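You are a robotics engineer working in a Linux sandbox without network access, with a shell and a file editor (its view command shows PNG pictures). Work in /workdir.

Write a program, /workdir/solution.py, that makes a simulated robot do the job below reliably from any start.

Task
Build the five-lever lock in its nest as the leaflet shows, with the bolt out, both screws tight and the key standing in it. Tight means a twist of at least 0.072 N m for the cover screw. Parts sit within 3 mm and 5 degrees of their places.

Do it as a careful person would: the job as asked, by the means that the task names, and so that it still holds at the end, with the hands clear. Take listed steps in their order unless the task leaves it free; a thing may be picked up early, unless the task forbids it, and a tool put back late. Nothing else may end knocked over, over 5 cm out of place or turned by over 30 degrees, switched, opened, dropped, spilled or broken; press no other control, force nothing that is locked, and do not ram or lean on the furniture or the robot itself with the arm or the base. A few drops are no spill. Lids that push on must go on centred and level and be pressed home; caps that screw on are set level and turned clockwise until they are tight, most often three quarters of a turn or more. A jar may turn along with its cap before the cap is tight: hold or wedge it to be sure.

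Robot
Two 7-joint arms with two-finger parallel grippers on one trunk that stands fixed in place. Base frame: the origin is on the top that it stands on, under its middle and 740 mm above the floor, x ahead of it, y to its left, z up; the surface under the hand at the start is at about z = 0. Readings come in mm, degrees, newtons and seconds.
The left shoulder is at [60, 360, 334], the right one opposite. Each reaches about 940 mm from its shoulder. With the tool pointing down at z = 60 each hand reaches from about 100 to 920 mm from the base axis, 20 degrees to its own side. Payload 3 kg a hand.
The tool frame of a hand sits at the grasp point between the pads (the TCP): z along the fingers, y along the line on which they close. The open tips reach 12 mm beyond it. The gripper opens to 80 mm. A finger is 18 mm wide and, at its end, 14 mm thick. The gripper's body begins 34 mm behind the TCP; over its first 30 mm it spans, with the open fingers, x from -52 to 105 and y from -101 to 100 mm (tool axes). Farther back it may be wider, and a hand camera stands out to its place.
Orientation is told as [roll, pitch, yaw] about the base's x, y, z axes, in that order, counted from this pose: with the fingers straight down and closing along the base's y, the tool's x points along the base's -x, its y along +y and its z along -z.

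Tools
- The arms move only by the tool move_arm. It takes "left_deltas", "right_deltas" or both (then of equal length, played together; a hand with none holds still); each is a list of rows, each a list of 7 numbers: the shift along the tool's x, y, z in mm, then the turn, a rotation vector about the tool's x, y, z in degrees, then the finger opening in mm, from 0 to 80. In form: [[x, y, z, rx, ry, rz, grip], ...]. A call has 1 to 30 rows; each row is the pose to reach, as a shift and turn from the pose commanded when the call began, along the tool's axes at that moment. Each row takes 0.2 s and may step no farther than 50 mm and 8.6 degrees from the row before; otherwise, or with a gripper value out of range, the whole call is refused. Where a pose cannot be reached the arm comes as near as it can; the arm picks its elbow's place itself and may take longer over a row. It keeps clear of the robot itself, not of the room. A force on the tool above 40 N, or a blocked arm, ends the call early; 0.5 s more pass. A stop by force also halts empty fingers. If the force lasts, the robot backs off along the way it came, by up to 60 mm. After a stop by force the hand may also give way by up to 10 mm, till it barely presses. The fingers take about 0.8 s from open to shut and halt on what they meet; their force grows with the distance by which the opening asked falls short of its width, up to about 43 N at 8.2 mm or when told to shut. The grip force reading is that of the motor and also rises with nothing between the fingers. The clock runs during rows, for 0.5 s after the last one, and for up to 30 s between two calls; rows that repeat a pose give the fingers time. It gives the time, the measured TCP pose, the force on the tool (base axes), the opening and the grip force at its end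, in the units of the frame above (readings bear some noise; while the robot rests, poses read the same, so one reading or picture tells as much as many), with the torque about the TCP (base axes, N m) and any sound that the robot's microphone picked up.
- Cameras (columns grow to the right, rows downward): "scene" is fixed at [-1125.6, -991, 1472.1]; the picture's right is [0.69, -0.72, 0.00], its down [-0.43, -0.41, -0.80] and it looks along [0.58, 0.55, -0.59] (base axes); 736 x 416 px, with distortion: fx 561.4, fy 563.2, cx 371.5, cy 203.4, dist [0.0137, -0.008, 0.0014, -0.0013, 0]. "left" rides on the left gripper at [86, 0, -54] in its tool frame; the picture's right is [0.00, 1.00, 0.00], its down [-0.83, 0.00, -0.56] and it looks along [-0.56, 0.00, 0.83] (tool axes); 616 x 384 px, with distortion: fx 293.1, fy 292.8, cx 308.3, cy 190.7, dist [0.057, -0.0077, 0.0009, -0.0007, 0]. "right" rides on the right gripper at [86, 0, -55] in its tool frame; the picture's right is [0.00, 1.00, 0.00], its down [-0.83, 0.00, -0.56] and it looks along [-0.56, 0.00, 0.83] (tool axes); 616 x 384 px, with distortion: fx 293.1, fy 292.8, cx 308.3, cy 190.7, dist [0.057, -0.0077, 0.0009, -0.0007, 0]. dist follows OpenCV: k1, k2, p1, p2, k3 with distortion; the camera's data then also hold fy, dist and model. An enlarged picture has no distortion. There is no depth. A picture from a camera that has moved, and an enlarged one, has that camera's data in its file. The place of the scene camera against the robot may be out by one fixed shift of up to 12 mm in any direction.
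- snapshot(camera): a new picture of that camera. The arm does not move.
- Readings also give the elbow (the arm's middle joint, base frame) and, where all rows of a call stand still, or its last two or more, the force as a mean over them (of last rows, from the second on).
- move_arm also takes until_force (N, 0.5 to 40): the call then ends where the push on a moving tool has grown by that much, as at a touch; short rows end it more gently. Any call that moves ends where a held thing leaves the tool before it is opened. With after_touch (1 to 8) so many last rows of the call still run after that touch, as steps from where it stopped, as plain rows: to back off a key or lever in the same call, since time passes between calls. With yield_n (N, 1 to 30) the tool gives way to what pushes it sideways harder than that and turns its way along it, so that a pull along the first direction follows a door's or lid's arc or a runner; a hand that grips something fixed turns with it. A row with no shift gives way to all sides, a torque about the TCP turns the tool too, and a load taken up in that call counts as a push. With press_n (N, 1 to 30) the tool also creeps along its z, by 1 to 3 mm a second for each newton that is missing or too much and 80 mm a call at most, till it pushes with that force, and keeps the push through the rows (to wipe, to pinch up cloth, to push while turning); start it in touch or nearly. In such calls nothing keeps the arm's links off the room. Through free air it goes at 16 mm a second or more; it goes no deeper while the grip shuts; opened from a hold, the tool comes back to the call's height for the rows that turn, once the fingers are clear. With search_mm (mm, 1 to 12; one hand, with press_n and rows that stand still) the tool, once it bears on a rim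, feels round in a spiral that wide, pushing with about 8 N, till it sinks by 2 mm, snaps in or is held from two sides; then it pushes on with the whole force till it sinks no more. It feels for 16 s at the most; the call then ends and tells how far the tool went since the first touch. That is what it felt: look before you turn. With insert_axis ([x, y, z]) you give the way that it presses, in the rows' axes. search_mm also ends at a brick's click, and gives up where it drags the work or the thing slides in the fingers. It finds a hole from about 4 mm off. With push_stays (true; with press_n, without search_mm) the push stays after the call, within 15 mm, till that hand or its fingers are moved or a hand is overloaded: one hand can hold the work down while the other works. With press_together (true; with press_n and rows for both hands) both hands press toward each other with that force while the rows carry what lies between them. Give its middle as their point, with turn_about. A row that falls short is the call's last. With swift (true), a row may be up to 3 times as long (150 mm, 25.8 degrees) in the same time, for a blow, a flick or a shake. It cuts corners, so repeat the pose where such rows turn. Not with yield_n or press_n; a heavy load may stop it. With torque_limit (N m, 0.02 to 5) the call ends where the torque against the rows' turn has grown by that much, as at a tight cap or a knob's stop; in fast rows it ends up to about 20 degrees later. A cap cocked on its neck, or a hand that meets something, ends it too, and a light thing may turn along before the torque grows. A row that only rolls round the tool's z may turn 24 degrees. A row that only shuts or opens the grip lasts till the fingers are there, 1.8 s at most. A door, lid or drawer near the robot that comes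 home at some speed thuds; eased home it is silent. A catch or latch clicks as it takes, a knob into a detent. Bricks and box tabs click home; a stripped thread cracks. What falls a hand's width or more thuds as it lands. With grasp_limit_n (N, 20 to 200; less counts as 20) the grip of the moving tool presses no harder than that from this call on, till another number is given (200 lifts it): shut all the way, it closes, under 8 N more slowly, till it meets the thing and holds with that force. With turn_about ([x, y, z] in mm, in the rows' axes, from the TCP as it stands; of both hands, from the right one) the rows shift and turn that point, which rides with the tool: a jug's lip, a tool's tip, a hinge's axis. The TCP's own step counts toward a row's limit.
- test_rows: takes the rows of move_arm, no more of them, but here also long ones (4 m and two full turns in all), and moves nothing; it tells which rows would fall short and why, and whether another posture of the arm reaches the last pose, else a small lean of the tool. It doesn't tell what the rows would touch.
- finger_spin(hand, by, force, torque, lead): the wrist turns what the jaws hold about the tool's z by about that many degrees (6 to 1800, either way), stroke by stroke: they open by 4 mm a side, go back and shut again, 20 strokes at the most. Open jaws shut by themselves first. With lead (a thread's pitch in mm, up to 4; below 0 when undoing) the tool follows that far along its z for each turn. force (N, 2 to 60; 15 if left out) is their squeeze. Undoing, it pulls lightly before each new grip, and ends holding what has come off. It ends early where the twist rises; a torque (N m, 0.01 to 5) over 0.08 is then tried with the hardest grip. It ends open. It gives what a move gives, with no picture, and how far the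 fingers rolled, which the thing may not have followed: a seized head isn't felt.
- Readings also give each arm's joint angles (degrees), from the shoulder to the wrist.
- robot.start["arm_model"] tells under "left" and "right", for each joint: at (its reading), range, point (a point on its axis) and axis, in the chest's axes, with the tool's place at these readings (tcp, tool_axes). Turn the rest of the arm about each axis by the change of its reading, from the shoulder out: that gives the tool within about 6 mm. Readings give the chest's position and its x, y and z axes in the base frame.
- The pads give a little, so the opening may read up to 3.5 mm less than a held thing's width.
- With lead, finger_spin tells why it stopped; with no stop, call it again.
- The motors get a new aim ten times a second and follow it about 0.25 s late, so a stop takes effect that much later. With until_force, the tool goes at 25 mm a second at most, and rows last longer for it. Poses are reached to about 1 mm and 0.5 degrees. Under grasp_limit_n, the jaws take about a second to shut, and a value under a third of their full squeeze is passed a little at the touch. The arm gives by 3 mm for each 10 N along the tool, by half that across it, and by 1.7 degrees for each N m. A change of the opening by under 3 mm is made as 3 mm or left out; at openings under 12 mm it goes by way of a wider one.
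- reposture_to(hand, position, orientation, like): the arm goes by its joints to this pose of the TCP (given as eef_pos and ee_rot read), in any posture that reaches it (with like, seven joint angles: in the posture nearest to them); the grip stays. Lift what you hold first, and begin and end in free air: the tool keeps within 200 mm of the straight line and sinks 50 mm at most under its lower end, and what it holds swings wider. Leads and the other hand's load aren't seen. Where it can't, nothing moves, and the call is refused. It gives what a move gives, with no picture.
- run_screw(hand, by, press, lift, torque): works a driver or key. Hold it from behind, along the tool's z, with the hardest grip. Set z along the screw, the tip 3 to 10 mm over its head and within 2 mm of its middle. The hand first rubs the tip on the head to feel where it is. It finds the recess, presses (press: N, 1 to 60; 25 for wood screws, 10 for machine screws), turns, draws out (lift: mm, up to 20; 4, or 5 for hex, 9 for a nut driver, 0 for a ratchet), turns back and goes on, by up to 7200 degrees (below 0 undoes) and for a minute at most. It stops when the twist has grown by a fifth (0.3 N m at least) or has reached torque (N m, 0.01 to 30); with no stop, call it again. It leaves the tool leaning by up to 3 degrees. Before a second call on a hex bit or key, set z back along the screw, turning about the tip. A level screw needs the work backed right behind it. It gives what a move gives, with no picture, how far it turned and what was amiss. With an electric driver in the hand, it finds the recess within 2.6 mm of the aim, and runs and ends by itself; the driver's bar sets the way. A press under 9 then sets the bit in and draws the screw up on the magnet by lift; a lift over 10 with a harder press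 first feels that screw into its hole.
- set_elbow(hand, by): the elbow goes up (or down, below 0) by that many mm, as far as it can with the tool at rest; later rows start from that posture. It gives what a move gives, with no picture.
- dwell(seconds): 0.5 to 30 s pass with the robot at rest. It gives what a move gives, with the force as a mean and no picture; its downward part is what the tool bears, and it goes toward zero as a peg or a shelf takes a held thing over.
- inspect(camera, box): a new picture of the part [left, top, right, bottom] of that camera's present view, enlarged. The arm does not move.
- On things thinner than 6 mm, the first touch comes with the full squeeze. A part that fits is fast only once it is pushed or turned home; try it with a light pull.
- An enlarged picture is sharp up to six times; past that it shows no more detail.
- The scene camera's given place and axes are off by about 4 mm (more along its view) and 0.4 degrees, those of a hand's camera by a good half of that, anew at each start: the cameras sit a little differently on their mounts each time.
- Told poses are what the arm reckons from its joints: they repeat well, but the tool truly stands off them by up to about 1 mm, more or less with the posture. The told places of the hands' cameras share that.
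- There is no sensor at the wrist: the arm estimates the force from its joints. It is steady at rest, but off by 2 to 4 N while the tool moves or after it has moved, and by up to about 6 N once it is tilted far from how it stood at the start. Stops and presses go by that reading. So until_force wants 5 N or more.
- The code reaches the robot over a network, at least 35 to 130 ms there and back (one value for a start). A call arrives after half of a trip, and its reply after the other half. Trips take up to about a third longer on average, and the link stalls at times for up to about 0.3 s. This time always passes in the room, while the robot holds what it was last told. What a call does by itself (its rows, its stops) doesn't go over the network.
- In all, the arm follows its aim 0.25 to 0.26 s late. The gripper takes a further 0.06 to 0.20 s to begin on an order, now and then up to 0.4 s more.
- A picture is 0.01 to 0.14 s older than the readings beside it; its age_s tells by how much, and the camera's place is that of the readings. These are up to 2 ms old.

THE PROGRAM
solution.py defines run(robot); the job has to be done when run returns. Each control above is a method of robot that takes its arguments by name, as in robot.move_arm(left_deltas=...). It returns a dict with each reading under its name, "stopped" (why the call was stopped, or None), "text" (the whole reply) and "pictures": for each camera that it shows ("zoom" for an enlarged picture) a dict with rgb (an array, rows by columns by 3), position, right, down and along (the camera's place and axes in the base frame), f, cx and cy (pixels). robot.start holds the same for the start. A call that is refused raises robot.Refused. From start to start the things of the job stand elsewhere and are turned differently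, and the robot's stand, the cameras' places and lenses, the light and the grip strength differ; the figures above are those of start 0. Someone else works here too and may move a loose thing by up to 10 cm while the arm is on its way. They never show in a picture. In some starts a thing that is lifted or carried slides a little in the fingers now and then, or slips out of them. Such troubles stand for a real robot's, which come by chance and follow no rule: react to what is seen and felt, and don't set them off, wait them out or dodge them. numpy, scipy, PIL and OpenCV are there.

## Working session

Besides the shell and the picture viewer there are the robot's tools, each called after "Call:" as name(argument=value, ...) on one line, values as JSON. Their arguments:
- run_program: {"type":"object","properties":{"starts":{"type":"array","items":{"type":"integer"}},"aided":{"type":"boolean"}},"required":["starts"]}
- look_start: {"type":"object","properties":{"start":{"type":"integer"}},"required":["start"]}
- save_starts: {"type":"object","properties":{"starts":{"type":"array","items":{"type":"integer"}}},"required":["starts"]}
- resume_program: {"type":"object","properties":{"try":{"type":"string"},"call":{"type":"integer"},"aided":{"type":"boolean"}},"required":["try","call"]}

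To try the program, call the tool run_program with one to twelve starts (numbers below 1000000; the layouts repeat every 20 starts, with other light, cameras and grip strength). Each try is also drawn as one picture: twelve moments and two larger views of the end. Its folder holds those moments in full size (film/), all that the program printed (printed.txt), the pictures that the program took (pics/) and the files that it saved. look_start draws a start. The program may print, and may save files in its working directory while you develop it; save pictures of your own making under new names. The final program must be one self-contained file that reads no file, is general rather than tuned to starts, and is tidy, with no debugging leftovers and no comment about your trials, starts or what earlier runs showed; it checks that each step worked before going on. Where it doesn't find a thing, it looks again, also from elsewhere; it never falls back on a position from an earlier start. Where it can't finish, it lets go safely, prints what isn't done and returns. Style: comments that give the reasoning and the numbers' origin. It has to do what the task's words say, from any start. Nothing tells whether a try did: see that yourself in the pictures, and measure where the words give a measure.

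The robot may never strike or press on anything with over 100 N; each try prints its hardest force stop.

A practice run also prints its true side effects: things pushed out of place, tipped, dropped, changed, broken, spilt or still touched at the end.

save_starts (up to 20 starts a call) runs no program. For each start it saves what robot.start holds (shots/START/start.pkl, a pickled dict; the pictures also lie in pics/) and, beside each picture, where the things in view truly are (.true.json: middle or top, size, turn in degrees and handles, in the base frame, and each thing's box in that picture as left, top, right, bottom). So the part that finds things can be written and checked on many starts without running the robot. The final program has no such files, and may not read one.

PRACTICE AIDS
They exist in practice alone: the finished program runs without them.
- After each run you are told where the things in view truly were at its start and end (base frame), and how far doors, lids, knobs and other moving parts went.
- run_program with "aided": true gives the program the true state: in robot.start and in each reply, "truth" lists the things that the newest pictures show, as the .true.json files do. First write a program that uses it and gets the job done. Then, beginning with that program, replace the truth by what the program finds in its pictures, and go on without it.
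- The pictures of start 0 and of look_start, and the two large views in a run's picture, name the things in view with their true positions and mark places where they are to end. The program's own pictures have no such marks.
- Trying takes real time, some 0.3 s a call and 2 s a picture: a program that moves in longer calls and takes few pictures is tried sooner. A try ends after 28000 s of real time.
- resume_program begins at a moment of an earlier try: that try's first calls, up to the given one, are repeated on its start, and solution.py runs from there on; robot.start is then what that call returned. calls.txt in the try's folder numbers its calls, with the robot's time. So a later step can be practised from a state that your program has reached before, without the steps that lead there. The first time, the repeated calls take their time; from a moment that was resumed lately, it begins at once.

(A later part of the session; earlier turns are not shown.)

Call:
run_program(starts=[140,144,127,128,131,132,133,134])

```text
start 140: the program ran to its end; ended at 696 s after 441 calls; force stops 0; side effects: none; picture: runs/049_start140/film.png
truly, at the start (base frame, mm): deadbolt middle [79.0, -112.0, 9.0], turned 110.0 degrees; red-dot lever middle [260.0, 298.0, 13.0], turned 2.0 degrees; green-dot lever middle [260.0, 467.0, 13.0], turned -3.0 degrees; white-dot lever middle [260.0, 241.0, 13.0], turned 1.0 degrees; blue-dot lever middle [260.0, 413.0, 13.0], turned -1.0 degrees; black-dot lever middle [260.0, 354.0, 13.0], turned 3.0 degrees; keyhole curtain middle [261.0, -14.0, 9.0], turned -76.0 degrees; lock cover middle [215.0, -94.0, 7.0], turned -11.0 degrees; lever key middle [216.0, -273.0, 41.0], turned -90.0 degrees; cover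 screw middle [307.0, -203.0, 4.0], turned -69.0 degrees; cover screw middle [120.0, -108.0, 4.0], turned -166.0 degrees; leaflet middle [476.0, 389.0, 133.0], turned -94.0 degrees; yellow screwdriver middle [362.0, -107.0, 15.0], turned -83.0 degrees; lock case middle [253.0, 98.0, 20.0], turned -90.0 degrees; stock carton middle [600.0, -340.0, 45.0], turned -95.0 degrees
truly, at the end (base frame, mm): deadbolt middle [265.0, 113.0, 20.0], turned -90.0 degrees; lock cover middle [253.0, 98.0, 37.0], turned -90.0 degrees; lever key middle [233.0, 97.0, 49.0], turned -91.0 degrees; lock case middle [253.0, 98.0, 20.0], turned -90.0 degrees; yellow screwdriver middle [362.0, -107.0, 15.0], turned -83.0 degrees; leaflet middle [476.0, 389.0, 133.0], turned -94.0 degrees; white box front wall middle [303.0, -825.0, 2.0], turned to -0.0 degrees (shut 90.0, open 0.0); white box wall top middle [303.0, -795.0, 2.0], turned to -0.0 degrees (shut 90.0, open 0.0); white box inner wall middle [303.0, -766.0, 2.0], turned to -0.0 degrees (shut 90.0, open 0.0); white box left front ear middle [416.0, -826.0, 2.0], turned to -0.0 degrees (shut 90.0, open 0.0); white box middle [303.0, -923.0, 2.0], turned -180.0 degrees; steel stool middle [150.0, 150.0, -415.0], turned 110.0 degrees; white box left side middle [416.0, -923.0, 2.0], turned to -0.0 degrees (shut 90.0, open 0.0); leaflet middle [587.0, -980.0, 133.0], turned -90.0 degrees
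truly, parts that move: white box front wall turns from 90 (shut) to 0 (open) degrees: -0 at the start, -0 to -0 on the way, -0 at the end; white box wall top turns from 90 (shut) to 0 (open) degrees: -0 at the start, -0 to -0 on the way, -0 at the end; white box inner wall turns from 90 (shut) to 0 (open) degrees: -0 at the start, -0 to -0 on the way, -0 at the end; white box left front ear turns from 90 (shut) to 0 (open) degrees: -0 at the start, -0 to -0 on the way, -0 at the end; white box left side turns from 90 (shut) to 0 (open) degrees: -0 at the start, -0 to -0 on the way, -0 at the end
the blue lever slipped out of the fingers

start 144: the program ran to its end; ended at 876 s after 527 calls; force stops 0; side effects: none; picture: runs/049_start144/film.png
truly, at the start (base frame, mm): deadbolt middle [143.0, -145.0, 9.0], turned 130.0 degrees; red-dot lever middle [310.0, 248.0, 13.0], turned 2.0 degrees; green-dot lever middle [310.0, 417.0, 13.0], turned -3.0 degrees; white-dot lever middle [307.0, 188.0, 13.0], turned -8.0 degrees; blue-dot lever middle [310.0, 363.0, 13.0], turned -1.0 degrees; black-dot lever middle [310.0, 304.0, 13.0], turned 3.0 degrees; keyhole curtain middle [242.0, -149.0, 9.0], turned 49.0 degrees; lock cover middle [415.0, -338.0, 7.0], turned 59.0 degrees; lever key middle [266.0, -323.0, 41.0], turned -90.0 degrees; leaflet middle [607.0, 198.0, 133.0], turned -85.0 degrees; yellow screwdriver middle [448.0, -125.0, 15.0], turned -89.0 degrees; stock carton middle [650.0, -390.0, 45.0], turned -95.0 degrees; lock case middle [303.0, 48.0, 20.0], turned -90.0 degrees
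truly, at the end (base frame, mm): deadbolt middle [315.0, 64.0, 20.0], turned -90.0 degrees; lock cover middle [303.0, 49.0, 37.0], turned -90.0 degrees; lever key middle [284.0, 48.0, 49.0], turned -90.0 degrees; lock case middle [303.0, 48.0, 20.0], turned -90.0 degrees; yellow screwdriver middle [448.0, -125.0, 15.0], turned -89.0 degrees; leaflet middle [607.0, 198.0, 133.0], turned -85.0 degrees; white box inner wall middle [353.0, -816.0, 2.0], turned to -0.0 degrees (shut 90.0, open 0.0); white box wall top middle [353.0, -845.0, 2.0], turned to -0.0 degrees (shut 90.0, open 0.0); white box front wall middle [353.0, -875.0, 2.0], turned to -0.0 degrees (shut 90.0, open 0.0); steel stool middle [200.0, 100.0, -415.0], turned 110.0 degrees; white box right front ear middle [240.0, -876.0, 2.0], turned to -0.0 degrees (shut 90.0, open 0.0); white box left front ear middle [466.0, -876.0, 2.0], turned to -0.0 degrees (shut 90.0, open 0.0)
truly, parts that move: white box inner wall turns from 90 (shut) to 0 (open) degrees: -0 at the start, -0 to -0 on the way, -0 at the end; white box wall top turns from 90 (shut) to 0 (open) degrees: -0 at the start, -0 to -0 on the way, -0 at the end; white box front wall turns from 90 (shut) to 0 (open) degrees: -0 at the start, -0 to -0 on the way, -0 at the end; white box left front ear turns from 90 (shut) to 0 (open) degrees: -0 at the start, -0 to -0 on the way, -0 at the end; white box right front ear turns from 90 (shut) to 0 (open) degrees: -0 at the start, -0 to -0 on the way, -0 at the end
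the screw 2 slipped out of the fingers
no hand can grasp the screw 2
the fingers did not shut on the screw 2

start 127: the program ran to its end; ended at 691 s after 435 calls; force stops 0; side effects: none; picture: runs/049_start127/film.png
truly, at the start (base frame, mm): deadbolt middle [225.0, -330.0, 9.0], turned -83.0 degrees; red-dot lever middle [310.0, 348.0, 13.0], turned 2.0 degrees; green-dot lever middle [310.0, 517.0, 13.0], turned -3.0 degrees; white-dot lever middle [310.0, 291.0, 13.0], turned 1.0 degrees; blue-dot lever middle [310.0, 463.0, 13.0], turned -1.0 degrees; black-dot lever middle [310.0, 404.0, 13.0], turned 3.0 degrees; keyhole curtain middle [430.0, 46.0, 9.0], turned -55.0 degrees; lock cover middle [167.0, -102.0, 7.0], turned -93.0 degrees; lever key middle [266.0, -223.0, 41.0], turned -90.0 degrees; cover screw middle [291.0, -11.0, 4.0], turned -58.0 degrees; cover screw middle [406.0, -89.0, 4.0], turned 145.0 degrees; yellow screwdriver middle [514.0, 9.0, 15.0], turned -71.0 degrees; leaflet middle [604.0, 352.0, 133.0], turned -83.0 degrees; stock carton middle [650.0, -290.0, 45.0], turned -95.0 degrees; lock case middle [303.0, 148.0, 20.0], turned -90.0 degrees
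truly, at the end (base frame, mm): deadbolt middle [315.0, 163.0, 20.0], turned -91.0 degrees; keyhole curtain middle [282.0, 147.0, 20.0], turned -90.0 degrees; lock cover middle [303.0, 148.0, 37.0], turned -90.0 degrees; lever key middle [284.0, 147.0, 49.0], turned -90.0 degrees; lock case middle [303.0, 148.0, 20.0], turned -90.0 degrees; yellow screwdriver middle [514.0, 9.0, 15.0], turned -71.0 degrees; leaflet middle [604.0, 352.0, 133.0], turned -83.0 degrees; white box middle [353.0, -873.0, 2.0], turned -180.0 degrees; white box front wall middle [353.0, -775.0, 2.0], turned to -0.0 degrees (shut 90.0, open 0.0); white box wall top middle [353.0, -745.0, 2.0], turned to -0.0 degrees (shut 90.0, open 0.0); white box right side middle [240.0, -873.0, 2.0], turned to -0.0 degrees (shut 90.0, open 0.0); white box right front ear middle [240.0, -776.0, 2.0], turned to -0.0 degrees (shut 90.0, open 0.0); white box inner wall middle [353.0, -716.0, 2.0], turned to -0.0 degrees (shut 90.0, open 0.0); white box left side middle [466.0, -873.0, 2.0], turned to -0.0 degrees (shut 90.0, open 0.0); white box left front ear middle [466.0, -776.0, 2.0], turned to -0.0 degrees (shut 90.0, open 0.0)
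truly, parts that move: white box front wall turns from 90 (shut) to 0 (open) degrees: -0 at the start, -0 to -0 on the way, -0 at the end; white box wall top turns from 90 (shut) to 0 (open) degrees: -0 at the start, -0 to -0 on the way, -0 at the end; white box right side turns from 90 (shut) to 0 (open) degrees: -0 at the start, -0 to -0 on the way, -0 at the end; white box right front ear turns from 90 (shut) to 0 (open) degrees: -0 at the start, -0 to -0 on the way, -0 at the end; white box inner wall turns from 90 (shut) to 0 (open) degrees: -0 at the start, -0 to -0 on the way, -0 at the end; white box left side turns from 90 (shut) to 0 (open) degrees: -0 at the start, -0 to -0 on the way, -0 at the end; white box left front ear turns from 90 (shut) to 0 (open) degrees: -0 at the start, -0 to -0 on the way, -0 at the end
the left arm was stopped on its way

start 128: the program ran to its end; ended at 952 s after 474 calls; force stops 0; side effects: none; picture: runs/049_start128/film.png
truly, at the start (base frame, mm): deadbolt middle [146.0, 143.0, 9.0], turned -97.0 degrees; red-dot lever middle [310.0, 298.0, 13.0], turned 2.0 degrees; green-dot lever middle [310.0, 468.0, 13.0], turned -3.0 degrees; white-dot lever middle [310.0, 241.0, 13.0], turned 1.0 degrees; blue-dot lever middle [310.0, 413.0, 13.0], turned -1.0 degrees; black-dot lever middle [310.0, 354.0, 13.0], turned 3.0 degrees; keyhole curtain middle [149.0, -210.0, 9.0], turned 133.0 degrees; lock cover middle [363.0, -160.0, 7.0], turned -90.0 degrees; lever key middle [266.0, -273.0, 41.0], turned -90.0 degrees; cover screw middle [367.0, -241.0, 3.0], turned -23.0 degrees; cover screw middle [312.0, -150.0, 4.0], turned -59.0 degrees; leaflet middle [522.0, 310.0, 133.0], turned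 -75.0 degrees; yellow screwdriver middle [531.0, -87.0, 15.0], turned -78.0 degrees; stock carton middle [650.0, -340.0, 45.0], turned -95.0 degrees; lock case middle [303.0, 98.0, 20.0], turned -90.0 degrees
truly, at the end (base frame, mm): deadbolt middle [315.0, 113.0, 20.0], turned -90.0 degrees; lock cover middle [303.0, 98.0, 37.0], turned -90.0 degrees; lever key middle [266.0, -273.0, 41.0], turned -90.0 degrees; cover screw middle [367.0, -241.0, 3.0], turned -23.0 degrees; cover screw middle [288.0, 33.0, 11.0], turned -5.0 degrees; yellow screwdriver middle [531.0, -87.0, 15.0], turned -78.0 degrees; lock case middle [303.0, 98.0, 20.0], turned -90.0 degrees; leaflet middle [522.0, 310.0, 133.0], turned -75.0 degrees
the screw 1 slipped out of the fingers
no hand can grasp the screw 1
no hand can grasp the screw 1
no hand can grasp the screw 1
no hand can grasp the screw 1
no hand can grasp the screw 1
no hand can grasp the screw 1
no hand can grasp the screw 1
no hand can grasp the screw 1
no hand can grasp the screw 1
no hand can grasp the screw 1
no hand can grasp the screw 1
could not put in the screw 1
not done: put in the screw 1, put in the screw 2, tighten the screw 1, tighten the screw 2, put in the key

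start 131: the program ran to its end; ended at 797 s after 465 calls; force stops 0; side effects: none; picture: runs/049_start131/film.png
truly, at the start (base frame, mm): deadbolt middle [173.0, -182.0, 9.0], turned 173.0 degrees; red-dot lever middle [310.0, 248.0, 13.0], turned 2.0 degrees; green-dot lever middle [310.0, 417.0, 13.0], turned -3.0 degrees; white-dot lever middle [310.0, 191.0, 13.0], turned 1.0 degrees; blue-dot lever middle [310.0, 363.0, 13.0], turned -1.0 degrees; black-dot lever middle [310.0, 304.0, 13.0], turned 3.0 degrees; keyhole curtain middle [366.0, -167.0, 9.0], turned -171.0 degrees; lock cover middle [439.0, -315.0, 7.0], turned 174.0 degrees; lever key middle [266.0, -323.0, 41.0], turned -90.0 degrees; cover screw middle [294.0, -141.0, 3.0], turned -40.0 degrees; cover screw middle [157.0, -101.0, 4.0], turned -144.0 degrees; leaflet middle [489.0, 193.0, 133.0], turned -83.0 degrees; stock carton middle [650.0, -390.0, 45.0], turned -95.0 degrees; yellow screwdriver middle [456.0, -150.0, 15.0], turned -99.0 degrees; lock case middle [303.0, 48.0, 20.0], turned -90.0 degrees
truly, at the end (base frame, mm): deadbolt middle [316.0, 62.0, 20.0], turned -90.0 degrees; lock cover middle [303.0, 47.0, 37.0], turned -90.0 degrees; lever key middle [284.0, 46.0, 49.0], turned -89.0 degrees; lock case middle [303.0, 48.0, 20.0], turned -90.0 degrees; leaflet middle [489.0, 193.0, 133.0], turned -83.0 degrees; yellow screwdriver middle [456.0, -150.0, 15.0], turned -99.0 degrees; white box wall top middle [353.0, -845.0, 2.0], turned to -0.0 degrees (shut 90.0, open 0.0); white box inner wall middle [353.0, -816.0, 2.0], turned to -0.0 degrees (shut 90.0, open 0.0); white box front wall middle [353.0, -875.0, 2.0], turned to -0.0 degrees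 (shut 90.0, open 0.0); white box right front ear middle [240.0, -876.0, 2.0], turned to -0.0 degrees (shut 90.0, open 0.0); white box left front ear middle [466.0, -876.0, 2.0], turned to -0.0 degrees (shut 90.0, open 0.0)
truly, parts that move: white box wall top turns from 90 (shut) to 0 (open) degrees: -0 at the start, -0 to -0 on the way, -0 at the end; white box inner wall turns from 90 (shut) to 0 (open) degrees: -0 at the start, -0 to -0 on the way, -0 at the end; white box front wall turns from 90 (shut) to 0 (open) degrees: -0 at the start, -0 to -0 on the way, -0 at the end; white box right front ear turns from 90 (shut) to 0 (open) degrees: -0 at the start, -0 to -0 on the way, -0 at the end; white box left front ear turns from 90 (shut) to 0 (open) degrees: -0 at the start, -0 to -0 on the way, -0 at the end
the cover does not look seated
the screw 1 needs another grasp
no hand can grasp the screw 1

start 132: the program ran to its end; ended at 685 s after 442 calls; force stops 0; side effects: none; picture: runs/049_start132/film.png
truly, at the start (base frame, mm): deadbolt middle [333.0, -145.0, 9.0], turned 158.0 degrees; red-dot lever middle [310.0, 298.0, 13.0], turned 2.0 degrees; green-dot lever middle [310.0, 467.0, 13.0], turned -3.0 degrees; white-dot lever middle [310.0, 241.0, 13.0], turned 1.0 degrees; blue-dot lever middle [310.0, 413.0, 13.0], turned -1.0 degrees; black-dot lever middle [310.0, 354.0, 13.0], turned 3.0 degrees; keyhole curtain middle [82.0, -143.0, 9.0], turned -119.0 degrees; lock cover middle [373.0, -266.0, 7.0], turned -106.0 degrees; lever key middle [266.0, -273.0, 41.0], turned -90.0 degrees; leaflet middle [545.0, 307.0, 133.0], turned -76.0 degrees; stock carton middle [650.0, -340.0, 45.0], turned -95.0 degrees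; yellow screwdriver middle [481.0, -116.0, 15.0], turned -84.0 degrees
truly, at the end (base frame, mm): deadbolt middle [316.0, 112.0, 20.0], turned -90.0 degrees; lock cover middle [303.0, 98.0, 37.0], turned -90.0 degrees; lock case middle [303.0, 98.0, 20.0], turned -90.0 degrees; yellow screwdriver middle [481.0, -116.0, 15.0], turned -84.0 degrees; leaflet middle [545.0, 307.0, 133.0], turned -76.0 degrees; white box front wall middle [353.0, -825.0, 2.0], turned to -0.0 degrees (shut 90.0, open 0.0); white box wall top middle [353.0, -795.0, 2.0], turned to -0.0 degrees (shut 90.0, open 0.0); white box inner wall middle [353.0, -766.0, 2.0], turned to -0.0 degrees (shut 90.0, open 0.0); white box middle [353.0, -923.0, 2.0], turned -180.0 degrees; white box right front ear middle [240.0, -826.0, 2.0], turned to -0.0 degrees (shut 90.0, open 0.0); white box left front ear middle [466.0, -826.0, 2.0], turned to -0.0 degrees (shut 90.0, open 0.0)
truly, parts that move: white box front wall turns from 90 (shut) to 0 (open) degrees: -0 at the start, -0 to -0 on the way, -0 at the end; white box wall top turns from 90 (shut) to 0 (open) degrees: -0 at the start, -0 to -0 on the way, -0 at the end; white box inner wall turns from 90 (shut) to 0 (open) degrees: -0 at the start, -0 to -0 on the way, -0 at the end; white box right front ear turns from 90 (shut) to 0 (open) degrees: -0 at the start, -0 to -0 on the way, -0 at the end; white box left front ear turns from 90 (shut) to 0 (open) degrees: -0 at the start, -0 to -0 on the way, -0 at the end

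start 133: the program ran to its end; ended at 1292 s after 571 calls; force stops 0; side effects: none; picture: runs/049_start133/film.png
truly, at the start (base frame, mm): deadbolt middle [256.0, -80.0, 9.0], turned -105.0 degrees; red-dot lever middle [307.0, 299.0, 13.0], turned -1.0 degrees; green-dot lever middle [310.0, 467.0, 13.0], turned -3.0 degrees; white-dot lever middle [309.0, 237.0, 13.0], turned 7.0 degrees; blue-dot lever middle [310.0, 413.0, 13.0], turned -1.0 degrees; black-dot lever middle [310.0, 354.0, 13.0], turned 3.0 degrees; keyhole curtain middle [202.0, 200.0, 9.0], turned -86.0 degrees; lock cover middle [379.0, -62.0, 7.0], turned -81.0 degrees; lever key middle [266.0, -273.0, 41.0], turned -90.0 degrees; leaflet middle [509.0, 328.0, 133.0], turned -88.0 degrees; yellow screwdriver middle [544.0, -66.0, 15.0], turned -66.0 degrees; lock case middle [303.0, 98.0, 20.0], turned -90.0 degrees; stock carton middle [650.0, -340.0, 45.0], turned -95.0 degrees
truly, at the end (base frame, mm): deadbolt middle [315.0, 113.0, 20.0], turned -90.0 degrees; lock cover middle [303.0, 98.0, 37.0], turned -90.0 degrees; lever key middle [266.0, -273.0, 41.0], turned -90.0 degrees; cover screw middle [215.0, -347.0, 4.0], turned -11.0 degrees; brass padlock middle [303.0, -618.0, 9.0], turned -82.0 degrees; key packet middle [413.0, -625.0, 9.0], turned -96.0 degrees; stock carton middle [650.0, -340.0, 45.0], turned -95.0 degrees; leaflet middle [509.0, 328.0, 133.0], turned -88.0 degrees; white box inner wall middle [353.0, -766.0, 2.0], turned to -0.0 degrees (shut 90.0, open 0.0); yellow screwdriver middle [544.0, -66.0, 15.0], turned -66.0 degrees
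truly, parts that move: white box inner wall turns from 90 (shut) to 0 (open) degrees: -0 at the start, -0 to -0 on the way, -0 at the end
the fingers did not shut on the screw 1
the fingers did not shut on the screw 1
the fingers did not shut on the screw 1
the fingers did not shut on the screw 1
the fingers did not shut on the screw 1
the fingers did not shut on the screw 1
the fingers did not shut on the screw 1
the screw 1 is not where it was
the screw 1 is not where it was
the fingers did not shut on the screw 1
the screw 1 is not where it was
the fingers did not shut on the screw 1
could not put in the screw 1
not done: put in the screw 1, put in the screw 2, tighten the screw 1, tighten the screw 2, put in the key

start 134: the program ran to its end; ended at 483 s after 271 calls; force stops 0; side effects: none; picture: runs/049_start134/film.png
truly, at the start (base frame, mm): deadbolt middle [152.0, -236.0, 9.0], turned 119.0 degrees; red-dot lever middle [310.0, 248.0, 13.0], turned 2.0 degrees; green-dot lever middle [310.0, 418.0, 13.0], turned -3.0 degrees; white-dot lever middle [304.0, 190.0, 13.0], turned -3.0 degrees; blue-dot lever middle [310.0, 363.0, 13.0], turned -1.0 degrees; black-dot lever middle [310.0, 304.0, 13.0], turned 3.0 degrees; keyhole curtain middle [362.0, -412.0, 9.0], turned -5.0 degrees; lock cover middle [386.0, -277.0, 7.0], turned -92.0 degrees; lever key middle [266.0, -323.0, 41.0], turned -90.0 degrees; cover screw middle [412.0, -211.0, 4.0], turned 146.0 degrees; leaflet middle [597.0, 225.0, 133.0], turned -85.0 degrees; yellow screwdriver middle [527.0, -146.0, 15.0], turned -99.0 degrees; stock carton middle [650.0, -390.0, 45.0], turned -95.0 degrees; lock case middle [303.0, 48.0, 20.0], turned -90.0 degrees
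truly, at the end (base frame, mm): deadbolt middle [315.0, 62.0, 20.0], turned -90.0 degrees; red-dot lever middle [285.0, 42.0, 15.0], turned -87.0 degrees; green-dot lever middle [310.0, 418.0, 13.0], turned -3.0 degrees; white-dot lever middle [304.0, 190.0, 13.0], turned -3.0 degrees; blue-dot lever middle [310.0, 363.0, 13.0], turned -1.0 degrees; black-dot lever middle [310.0, 304.0, 13.0], turned 3.0 degrees; keyhole curtain middle [362.0, -412.0, 9.0], turned -5.0 degrees; lock cover middle [386.0, -277.0, 7.0], turned -92.0 degrees; lever key middle [266.0, -323.0, 41.0], turned -90.0 degrees; lock case middle [303.0, 48.0, 20.0], turned -90.0 degrees; yellow screwdriver middle [527.0, -146.0, 15.0], turned -99.0 degrees; leaflet middle [597.0, 225.0, 133.0], turned -85.0 degrees; steel stool middle [200.0, 100.0, -415.0], turned 110.0 degrees; white box inner wall middle [353.0, -816.0, 2.0], turned to -0.0 degrees (shut 90.0, open 0.0); white box wall top middle [353.0, -845.0, 2.0], turned to -0.0 degrees (shut 90.0, open 0.0); white box front wall middle [353.0, -875.0, 2.0], turned to -0.0 degrees (shut 90.0, open 0.0)
truly, parts that move: white box inner wall turns from 90 (shut) to 0 (open) degrees: -0 at the start, -0 to -0 on the way, -0 at the end; white box wall top turns from 90 (shut) to 0 (open) degrees: -0 at the start, -0 to -0 on the way, -0 at the end; white box front wall turns from 90 (shut) to 0 (open) degrees: -0 at the start, -0 to -0 on the way, -0 at the end; white box right front ear turns from 90 (shut) to 0 (open) degrees: -0 at the start, -0 to -0 on the way, -0 at the end; white box left front ear turns from 90 (shut) to 0 (open) degrees: -0 at the start, -0 to -0 on the way, -0 at the end
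the red lever slipped out of the fingers
the fingers did not shut on the red lever
the fingers did not shut on the red lever
the fingers did not shut on the red lever
the fingers did not shut on the red lever
the fingers did not shut on the red lever
the red lever needs another grasp
no hand can grasp the red lever
the fingers did not shut on the red lever
the fingers did not shut on the red lever
the fingers did not shut on the red lever
the fingers did not shut on the red lever
could not put in the red lever
not done: put in the red lever, put in the green lever, put in the white lever, put in the blue lever, put in the black lever, put in the curtain, put in the cover, put in the screw 1, put in the screw 2, tighten the screw 1, tighten the screw 2, put in the key
```

```bash
cd /workdir; ls; wc -l src/*; ls runs | tail -20
```

```text
__pycache__
dev
pics
runs
shots
solution.py
src
start0
    89 src/10_geom.py
   339 src/20_shapes.py
   276 src/30_vision.py
   289 src/40_room.py
   283 src/50_hand.py
   362 src/60_find.py
   491 src/70_job.py
  2129 total
046_start101
046_start103
046_start106
046_start109
046_start110
047_start120
047_start121
047_start124
047_start126
047_start129
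047_start130
048_start124
049_start127
049_start128
049_start131
049_start132
049_start133
049_start134
049_start140
049_start144
```

```bash
cd /workdir; cat src/70_job.py | sed -n 1,520p
```

```text
# ----------------------------------------------------------------------------------------------
# The job
# ----------------------------------------------------------------------------------------------

Plan = collections.namedtuple('Plan', 'hand hold sign pitch goal cost')


class Job(Workplace):
    def __init__(self, robot):
        super().__init__(robot)
        self.failures = collections.Counter()
        # Both screws are started before either is tightened, so that the cover can still give way to the second.
        self.todo = [('put in', part) for part in self.parts]
        self.todo[-1:-1] = [('tighten', screw) for screw in self.screws]

    # -- planning a grasp

    def opening_for(self, plan, part, G):
        """The widest opening that leaves the fingers room at G, and that room."""
        # Raised a little: the tips may stop on what the part lies on, and the part may seem sunk into that.
        G = raised(G, part.sink + 1.8 + np.clip(-self.room.gap_under(part), 0, 3))
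        options = []
        for more in (14, 9, 5, 3):
            opening = max(plan.hold.width + more, 14)
            room = self.room.clearance(plan.hand.body(G, opening), part)
            options.append((min(room, 2) + more / 14, opening, room))
        return max(options)[1:]

    def hover(self, part, G):
        """The pose over G at which the fingertips are 20 mm above the part."""
        return raised(G, apply(part.pose, part.shape.points)[:, 2].max() - apply(G, PAD)[:, 2].min() + 20)

    def first_look(self, hand, part, hover, opening):
        """A pose beside the hover, for a second line of sight that the fingers don't block."""
        ahead, aside = np.cross(hover[:3, 1], Z), hover[:3, 1]
        points = apply(part.pose, part.shape.points[::7])

        def cost(T):
            return hand.strain(T) - 10 * hand.sees(T, points, opening) + max(0, 12 - self.room.clearance(hand.body(T, opening)))

        steps_aside = (45 * ahead, 40 * aside, -40 * aside, -35 * ahead, 20 * ahead + 30 * aside, 20 * ahead - 30 * aside, 30 * Z)
        return min((shift(*(step + (0, 0, 15))) @ hover for step in steps_aside), key=cost)

    def entry(self, part, goal):
        """How far above the goal a carried part arrives: 6 mm over all that stands round it."""
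        top = RIM if self.in_lock(goal) else 0
        return max(top + 6 - apply(goal, part.shape.points)[:, 2].min(), part.entry + 3 if self.in_lock(goal) else 0)

    def plans(self, part, goals):
        """All ways to bring the part to one of the goals (pose, cost) in a single grasp, the best first."""
        queue, count = [], itertools.count()
        for (rank, hold), sign, (order, pitch) in itertools.product(enumerate(part.holds), (1, -1), enumerate(part.pitches)):
            if abs((part.pose[:3, :3] @ hold.axis)[2]) > 0.55:
                continue
            G = grasp(part, hold, sign, pitch)
            for hand in self.hands:
                cost = 1.5 * rank + 0.3 * order + hand.strain(G) + apart(hand.aim, G)[0] / 1000
                cost += self.failures[part, hand, hold, sign]
                queue.append((cost, next(count), Plan(hand, hold, sign, pitch, None, None), G, None))
        heapq.heapify(queue)
        # Clearance takes time to work out, so each part of the cost is added only when a plan comes up.
        while queue and queue[0][0] < math.inf:
            cost, _, plan, G, P = heapq.heappop(queue)
            hand = plan.hand
            if plan.cost is not None:
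                yield plan, G, P
                continue
            room = self.opening_for(plan, part, G)[1] if P is None else self.room_at_goal(plan, part, P)
            cost += max(0, 3 - room)
            if room > 0.3 and P is not None:
                heapq.heappush(queue, (cost, next(count), plan._replace(cost=cost), G, P))
            elif room > 0.3:
                for goal, extra in goals:
                    P = goal @ inv(part.pose) @ G
                    leaning = lean(P @ DOWN)
                    if abs(P[2, 1]) < 0.5 and leaning < (62 if self.in_lock(goal) else 78):
                        extra += hand.strain(P) + abs(hand.polar(P)[3] - hand.polar(G)[3]) / 200 + max(0, leaning - 50) / 10
                        heapq.heappush(queue, (cost + extra, next(count), plan._replace(goal=goal), G, P))

    def room_at_goal(self, plan, part, P):
        """The room round the hand once it has let go; the pads give by 1 mm in all, and they may just touch."""
        opening = plan.hold.width - 1 + part.slack
        return self.room.clearance(plan.hand.body(raised(P, part.let_go + 0.5), opening, loaded=False), part) + 1

    def plan(self, part, goals):
        """The best plan that the controller agrees with."""
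        barred = set()
        for plan, G, P in itertools.islice((way for way in self.plans(part, goals) if way[0][:4] not in barred), 24):
            hand, opening = plan.hand, self.opening_for(plan, part, G)[0]
            log('  plan', part.name, plan.hand.side, 'hold', plan.hold.point, 'pitch', plan.pitch, 'yaw', round(heading(G @ DOWN)), '->', round(heading(P @ DOWN)), 'lean', round(lean(P @ DOWN)), 'cost %.1f' % plan.cost, 'room %.1f %.1f' % (self.opening_for(plan, part, G)[1], self.room_at_goal(plan, part, P)), '' if self.in_lock(plan.goal) else to_six(plan.goal))  #DEV
            route = [self.first_look(hand, part, self.hover(part, G), opening), *self.route(plan, part, G)]
            if self.reaches(hand, route, opening):
                return plan
            if not self.reaches(hand, route[:3], opening):
                barred.add(plan[:4])
        return None

    def route(self, plan, part, G):
        """The tool's rough way from above the grasp G to the goal."""
        hover, P = self.hover(part, G), plan.goal @ inv(part.pose) @ G
        return [hover, G, *plan.hand.arc_way(hover, raised(P, self.entry(part, plan.goal)), 0, 80), P]

    def spare_place(self, part):
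        """The middle of the nearest patch of bench with room for the part and the fingers."""
        ring = np.array([(x, y, 1) for r in (0.5, 1) for x, y in arc(0, 0, r * (part.shape.ball[1] + 25), n=16)])

        def worth(place):
            # The hand's body reaches 110 mm to the sides, and only the tall things come up to it.
            room = min(thing.shape.distance(apply(inv(thing.pose), place + ring)).min() - 90 * (thing in self.tall)
                       for thing in self.room.things if thing.pose is not None and thing is not part)
            return min(room, 30) - np.linalg.norm(place - part.middle()) / 30

        return max((np.array([x, y, 0.0]) for x in range(160, 461, 30) for y in range(-330, 331, 30)), key=worth)

    def spare_goals(self, part, flats, onward):
        """Ways to put the part down on the bench, each with the cost of taking it on from there to the onward goals."""
        place, goals, trial = self.spare_place(part), [], copy.copy(part)
        for flat, yaw in itertools.product(flats, range(0, 360, 30)):
            spot = frame(place) @ turn(rz=yaw) @ shift(*-apply(flat, part.shape.ball[0])[:2])
            pose, part.pose, trial.pose = part.pose, None, spot @ flat  # it won't be in its own way
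            cost = next((plan.cost for plan, _, _ in self.plans(trial, onward)), 30)
            part.pose = pose
            goals += [(spot @ T, cost + tilt / 20) for T, tilt in part.set_downs(flat)]
        return goals

    # -- moving a part

    def pick(self, part, plan):
        hand, hold = plan.hand, plan.hold

        def aim():
            G = grasp(part, hold, plan.sign, plan.pitch)
            opening, room = self.opening_for(plan, part, G)
            if room < 0 or hand.strain(G) == math.inf:
                raise Trouble('the %s needs another grasp' % part.name)
            return G, opening

        G, opening = aim()
        self.travel(hand, self.first_look(hand, part, self.hover(part, G), opening), opening)
        self.limber(hand, self.route(plan, part, G))
        part.sure = False
        fit = self.closer(hand, part, [part.pose], 14, (3, 3, 1.5, 1.5, 1.5, 5), 180 if part in self.screws else 10)
        if fit is None or fit.quality < SEEN:
            raise Trouble('the %s is not where it was' % part.name)
        turned = apart(part.pose, part.tidied(fit.pose))[1] > 20
        part.pose, part.sure = part.tidied(fit.pose), True
        if turned:
            raise Trouble('the %s lies another way round' % part.name)
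        hand.go(self.hover(part, aim()[0]))
        part.sure = False
        if not self.stereo(hand, part, fit):
            raise Trouble('the %s is not where it was' % part.name)
        G, opening = aim()
        hover = self.hover(part, G)
        hand.move(hover, openings=opening)
        hand.settle(raised(G, min(12, hover[2, 3] - G[2, 3] - 18)), min(0.9, (opening - hold.width) / 7))
        part.sure = False
        enough = max(part.sink + 2, hold.below - 2.5)  # the tips may stop on what it lies on, or hold it less deep
        short = hand.lower(G[2, 3], 3, enough)
        if short > enough:
            raise Trouble('the fingers met something above the %s' % part.name)
        if hand.reply['stopped']:
            hand.rise(0.3)
        # Shutting centres the part and squares it to the pads.
        held = inv(hand.pose) @ part.pose
        point, axis = apply(held, hold.point), held[:3, :3] @ hold.axis * plan.sign
        square = frame(point * (1, 0, 1), Rotation.align_vectors([Y], [axis])[0].as_matrix()) @ frame(-point)
        hand.grip(0, grasp_limit_n=part.squeeze)
        show(hand, '  grip short %.1f off %s' % (short, (inv(G) @ hand.pose)[:3, 3]))  #DEV
        if not -3.5 < hand.gap - hold.width < 1.5 or hand.gap < 1:
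            raise Trouble('the fingers did not shut on the %s' % part.name)
        hand.part, hand.held, hand.grip_width = part, square @ held, hand.gap
        hand.rise(hover[2, 3] - G[2, 3] - 5, 10)

    def measure(self, hand, hold):
        """See how the part sits in the fingers now."""
        part, shape = hand.part, hand.part.shape
        view = hand.look(apply(hand.pose @ hand.held, shape.points), 6)
        guess, screens = view.tool @ hand.held, self.room.screens(part)
        point = apply(guess, hold.point)
        x, _, z = apply(inv(view.tool), point) - hand.mount[:3, 3]
        about = frame(point, view.tool[:3, :3]) @ turn(ry=math.degrees(math.atan2(x, z)))  # z along the line of sight
        # One picture tells distance poorly, so that is kept from before the grasp unless the part has slid.
        fit = refine([view], shape, guess, (1, 0.5, 0.1, 1.5, 3, 1.5), screens=screens, about=about)
        guesses = [about @ shift(z=dz) @ turn(ry=a) @ inv(about) @ guess for dz in {0, -part.doubt, part.doubt}
                   for a in (0, -4, 4, -8, 8, -14, 14, -22, 22)]
        guesses += [guess @ frame(hold.point) @ turn(*(a * axis)) @ inv(frame(hold.point))
                    for axis in part.rolls for a in range(-30, 31, 3)]
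        peaks = scan(view, shape, guesses, 8, max(part.cell / 3, 1 / view.scale(point)), 4, plane=about)
        slid = best(refine([view], shape, T, (2, 0.5, 0.1 + 0.7 * part.doubt, 2, 5, 2), screens=screens, about=about) for _, T in peaks)
        if slid.quality > fit.quality + 0.06:
            fit = slid
        keep(view, part.name + ' held', fit, screens, 'change %s slid q %.2f %s' % (to_six(inv(about) @ fit.pose @ inv(guess) @ about), slid.quality, to_six(inv(about) @ slid.pose @ inv(guess) @ about)))  #DEV
        if fit.quality < 0.4:
            raise Trouble('the %s is not seen in the fingers' % part.name)
        hand.held = inv(view.tool) @ fit.pose

    def arrive(self, hand, part, goal):
        """Bring the part over its place in the lock, measuring the case on the way; return the corrected goal.

        It takes two views to tell the distance, and from straight above the cover would hide the whole case.
        """
        arrival, wide = raised(goal @ inv(hand.held), self.entry(part, goal)), 85 if part is self.cover else 40
        sides = sorted((raised(arrival @ shift(y=y), 15) for y in (-wide, wide)), key=lambda T: apart(hand.aim, T)[0])
        sides = [T for T in sides if hand.strain(T) < math.inf and self.room.clearance(hand.body(T, hand.gap), part) > 5]
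        *firsts, last = sides if sides and part is self.cover else sides[:1] + [arrival]
        views = []
        for T in firsts:
            self.travel(hand, T)
            views.append(self.case_view(hand))
        self.travel(hand, last)
        goal = self.refit_case(hand, *views) @ goal
        if last is not arrival:
            self.travel(hand, raised(goal @ inv(hand.held), self.entry(part, goal)))
        return goal

    def put_down(self, part, plan):
        hand = plan.hand
        self.travel(hand, raised(plan.goal @ inv(hand.held), self.entry(part, plan.goal)))
        self.measure(hand, plan.hold)
        P = self.tool_for(plan, part, plan.goal)
        hand.settle(raised(P, 4), 2)
        hand.lower(P[2, 3] - 2)

    def put_in(self, part, plan):
        hand, goal = plan.hand, plan.goal
        for enough in (1.3, 1.3, 2.2):  # the last time, the look afterwards has to decide
            goal = self.arrive(hand, part, goal)
            self.measure(hand, plan.hold)
            P = self.tool_for(plan, part, goal)
            hand.settle(raised(P, part.entry), 0.45)
            P = raised(P, part.let_go)
            if self.peck(hand, P) if part in self.screws else self.seat(hand, P, 0 if part.let_go else 1) < enough:
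                return
            hand.rise(P[2, 3] + self.entry(part, goal) - hand.aim[2, 3], 5)
        raise Trouble('the %s does not go into its place' % part.name)

    def tool_for(self, plan, part, goal):
        """The tool's pose that brings the part, as it sits in the fingers now, to the goal; the hand goes over it."""
        hand = plan.hand
        P = part.nearest_goal(goal, hand.pose @ hand.held) @ inv(hand.held)
        if self.room_at_goal(plan, part, P) < -1.5:
            raise Trouble('the %s has slid too far in the fingers' % part.name)
        arrival = raised(P, self.entry(part, goal))
        if apart(hand.aim, arrival)[0] > 3 or apart(hand.aim, arrival)[1] > 2:
            hand.go(arrival, 10)
        return P

    def seat(self, hand, P, beyond):
        """Bring the tool down to P, feeling round for the way if the load catches; return how far it fell short."""
        if hand.lower(P[2, 3] - beyond, enough=1.3 + beyond) > 1.3 + beyond:
            log('  seat caught', (hand.pose - P)[:3, 3])  #DEV
            hand.feel_in()
        miss = (P - hand.pose)[:3, 3]
        log('  seat off', -miss)  #DEV
        if miss[2] > -1.3 and np.hypot(*miss[:2]) > 2:  # feeling round has dragged it along
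            hand.move(shift(*miss[:2], 1) @ hand.aim, 2)
        return -miss[2]

    def peck(self, hand, P):
        """A screw that is dragged tips over in the fingers, so its hole is found by pecking; return whether it is in.

        The hole catches the tip from 1 mm off.  Most pecks lie along the line of sight, which is least
        sure.  On the cover the tip stops 3 to 4.5 mm short; in the hole it goes on till a fingertip
        meets the cover, and the screw drops the rest of the way once it is let go.
        """
        ahead, aside, highest = np.cross(P[:3, 1], Z), P[:3, 1], 0
        for a, b in ((0, 0), (1.5, 0), (-1.5, 0), (3, 0), (-3, 0), (0.7, 1.2), (0.7, -1.2), (-0.7, 1.2), (-0.7, -1.2), (4.5, 0), (-4.5, 0)):
            if highest:
                hand.rise(P[2, 3] + 6.5 - hand.pose[2, 3])
                hand.settle(raised(shift(*(a * ahead + b * aside)) @ P, 6.5), 0.4)
            short = hand.lower(P[2, 3] - 1, enough=2) - 1
            log('  peck', (a, b), 'off', (hand.pose - P)[:3, 3])  #DEV
            if short < np.clip(highest - 1, 2.6, 3.2):
                return True
            highest = max(highest, short)
        return False

    def release(self, hand):
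        """Let go, and rise till the fingertips are 25 mm above the part."""
        part, hand.part = hand.part, None
        part.pose, part.sure = hand.pose @ hand.held, False
        hand.grip(max(hand.gap + part.slack, 14))
        hand.rise(apply(part.pose, part.shape.points)[:, 2].max() - apply(hand.pose, PAD)[:, 2].min() + 25, 10)

    def confirm(self, hand, part):
        """Look whether the part that was just let go lies in its place."""
        goal = part.resting(self.case.pose)
        fit = self.closer(hand, part, [goal, raised(goal, 3)], 3, (1, 1, 1, 1.5, 1.5, 3), 5)
        if fit and fit.quality > SEEN:
            log('  placed', part.name, 'off', to_six(inv(goal) @ fit.pose))  #DEV
            part.pose = fit.pose
            part.sure = part.is_home(self.case.pose)
        if not part.sure:
            raise Trouble('the %s does not look seated' % part.name)

    def shift_aside(self, part):
        """Put the part down in the open, the right way up if there is room to swing it, or else as it lies."""
        goals = self.spare_goals(part, part.flats, part.goals(self.case.pose))
        lying = max(part.rests, key=lambda rest: rest[2, :3] @ part.pose[2, :3])
        plan = self.plan(part, goals) or self.plan(part, self.spare_goals(part, [lying], goals))
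        if plan is None:
            part.sure = False
            raise Trouble('no hand can grasp the %s' % part.name)
        self.carry(part, plan)
        part.sure = any(part.pose[2, :3] @ flat[2, :3] > 0.99 for flat in part.rests)

    def carry(self, part, plan):
        self.failures[part, plan.hand, plan.hold, plan.sign] += 0.7  # so that a repeated try varies the grasp
        self.pick(part, plan)
        (self.put_in if self.in_lock(plan.goal) else self.put_down)(part, plan)
        self.release(plan.hand)

    def recover(self):
        """Get the hands empty and clear after a mishap."""
        for hand in self.hands:
            try:
                if hand.part:
                    part = hand.part
                    self.travel(hand, raised(part.pose @ inv(hand.held), 35))
                    hand.lower((part.pose @ inv(hand.held))[2, 3] - 3, 4)
            except Trouble as trouble:
                print(trouble)
            if hand.part:
                self.release(hand)
            elif hand.pose[2, 3] < 110:
                if hand.opening < hand.gap + 2:
                    hand.grip(max(hand.gap + 6, 14))
                hand.move(raised(hand.aim, 45), 10)

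    def bring(self, part):
        """Take the part into the lock, or else to where it is easier to grasp."""
        burden = self.lying_on(part)
        if burden:
            self.locate(burden)
            self.shift_aside(burden)
        plan = self.plan(part, part.goals(self.case.pose))
        if plan is None:
            self.shift_aside(part)
        else:
            self.carry(part, plan)
            self.confirm(plan.hand, part)

    def build_in(self, part, task):
        for _ in range(12):
            try:
                if not part.sure:
                    self.locate(part)
                if not part.is_home(self.case.pose):
                    self.bring(part)
                if part.is_home(self.case.pose):
                    if task == 'tighten':
                        self.tighten(part)
                    return
            except Trouble as trouble:
                print(trouble)
                self.recover()
                if part.pose is None:
                    break
        raise Trouble('could not %s the %s' % (task, part.name))

    def lying_on(self, part):
        """A screw that lies on this part, if there is one."""
        for screw in self.screws:
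            if screw is not part and screw.pose is not None and screw not in self.done:
                below = apply(inv(part.pose), [np.r_[screw.middle()[:2], part.pose[2, 3] + 1]])
                if part.shape.distance(below)[0] < 1:
                    return screw
        return None

    # -- the screws

    def head_view(self, hand, screw, above):
        """Fit the head of a standing screw from the pose above; return its height over the cover and the picture."""
        hand.settle(above, 1)
        self.refit_case(hand)
        hole = self.case.pose @ screw.hole
        view = hand.look([apply(hole, (0, 0, 4))], 12)
        screens = self.room.screens(*self.screws)
        fit = best(refine([view], HEAD, raised(hole, z), (0.3, 0.3, 1.5, 1, 1, 0.1), (0.8, 0.5, 0.35, 0.3), screens)
                   for z in range(8))
        keep(view, 'head', fit, screens, 'off %s' % to_six(inv(hole) @ fit.pose))  #DEV
        if fit.quality < SEEN:
            screw.sure = False
            raise Trouble('%s is not seen in its hole' % screw.name)
        screw.pose = fit.pose
        return (inv(hole) @ fit.pose)[2, 3], view

    def turning_hand(self, screw):
        """A hand, its pose at the start of a stroke, and the longest stroke (degrees) that it has room for."""
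        options = []
        for hand, yaw, swing in itertools.product(self.hands, range(-180, 180, 15), (167, 119, 71)):
            # The fingertips stay 1.6 mm above the cover, and so have 1.4 mm of the seated head's side.
            poses = [tool_pose(apply(self.case.pose @ screw.hole, (0, 0, 13.6)), yaw=yaw - a) for a in np.linspace(0, swing, 6)]
            twists = [hand.polar(T)[3] for T in poses]
            if np.ptp(twists) < 180:
                cost = max(map(hand.strain, poses)) + (167 - swing) / 40 + abs(np.mean(twists) + 45) / 200
                options.append((cost + apart(hand.aim, poses[0])[0] / 500, hand, poses, swing))
        for cost, hand, poses, swing in sorted(options, key=lambda option: option[0]):
            if (cost < math.inf and all(self.room.clearance(hand.body(raised(T, 6), 18), screw) > 5 for T in poses)
                    and self.reaches(hand, [raised(poses[0], 35), *poses], 18)):
                log('  tighten', hand.side, 'yaw', heading(poses[0] @ DOWN), 'swing', swing, 'cost', cost)  #DEV
                return hand, poses[0], swing
        raise Trouble('no hand can turn %s' % screw.name)

    def tighten(self, screw):
        """Turn a standing screw home with the fingers."""
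        hand, start, swing = self.turning_hand(screw)
        above = raised(start, 35)
        self.travel(hand, above, 18)
        height, view = self.head_view(hand, screw, above)
        start = frame(apply(screw.pose, (0, 0, 13.6 - height)), start[:3, :3])
        stalls = 0
        while stalls < 4:
            # M5 has a pitch of 0.8 mm.  Once the screw is tight, the pads just slip on its head.
            start = self.strokes(hand, start, swing, math.ceil(np.clip(height / 0.8 * 360 + 150, 1, 1400) / swing), 3.5)
            before, (height, view) = height, self.head_view(hand, screw, above)
            if height < 1.2:
                first = self.recess(view, screw)
                self.strokes(hand, start, 45, 1, 0)
                height, view = self.head_view(hand, screw, above)
                likeness = cv2.matchTemplate(self.recess(view, screw), first[12:-12, 12:-12], cv2.TM_CCOEFF_NORMED).max()
                log('  likeness %.2f' % likeness)  #DEV
                keep_image('recess', np.hstack([first, self.recess(view, screw)]))  #DEV
                if likeness > 0.9:
                    return
            stalls += height > before - 0.5
        raise Trouble('%s does not go in' % screw.name)

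    def strokes(self, hand, start, swing, count, grip):
        """Shut on a head, turn clockwise, open and turn back, so many times; return the start, centred on the head."""
        hand.settle(raised(start, 8), 1)
        hand.settle(start, 0.5)
        centre, n, limit = hand.aim, math.ceil(swing / 23.9), 200 if grip else 28
        offset = start @ inv(centre)
        for _ in range(count):
            turned = [centre @ turn(rz=swing * i / n) @ shift(z=0.4 * i / n) for i in range(n + 1)]
            done = hand.play(turned, grip, grasp_limit_n=limit)
            show(hand, '  stroke')  #DEV
            if not done or not 5.5 < hand.gap < 10.5:
                raise Trouble('the fingers lost the head of the screw')
            # A head that is gripped off centre pulls the tool aside, by twice that much after half a turn.
            pull = shift(*0.4 * (hand.pose - turned[-1])[:2, 3])
            hand.aim, centre = turned[-1], pull @ centre
            hand.play([hand.aim] + [pull @ T for T in turned[::-1]], 16)
        return offset @ centre

    @staticmethod
    def recess(view, screw):
        """The top of the head as seen from straight above, 10 px a mm."""
        x, y = np.mgrid[-4.2:4.21:0.1, -4.2:4.21:0.1]
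        return view.colours(view.project(apply(screw.pose, (0, 0, 4.2)) + np.dstack([x, y, 0 * x]))).mean(2)

    # -- all of it

    def run(self):
        self.survey()
        while self.todo:
            task, part = self.todo[0]
            if skipped(part): self.todo.pop(0); continue  #DEV
            log('=====', task, part.name, 't', self.left.robot_time())  #DEV
            checkpoint(self, part.name)  #DEV
            self.build_in(part, task)
            self.done.add(part)
            if part is self.cover:  # from here on, case and cover are seen as one, and nothing under the cover
                self.case.shape, self.bolt.shape = SHUT_CASE, BOLT_HEAD
                self.room.things = [thing for thing in self.room.things if thing not in (*self.levers, self.curtain, part)]
            print('done: %s the %s' % (task, part.name))
            self.todo.pop(0)
        self.last_look()

    def last_look(self):
        """From well above, so that the hands end clear, check that the bolt is still out."""
        hand = self.vantage(self.case.middle(), 230)
        if hand:
            self.refit_case(hand)
            goal = self.bolt.resting(self.case.pose)
            fit = self.closer(hand, self.bolt, [goal], 8, (3, 3, 0.1, 0.2, 0.2, 2), 2)
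            if fit.quality < SEEN or apart(goal, fit.pose)[0] > 3:
                self.todo.append(('throw out', self.bolt))
                raise Trouble('the bolt is not out')


def run(robot):
    job = Job(robot)
    try:
        job.run()
    except Trouble as trouble:
        print(trouble)
        job.recover()
        print('not done:', ', '.join('%s the %s' % (task, part.name) for task, part in job.todo))
```

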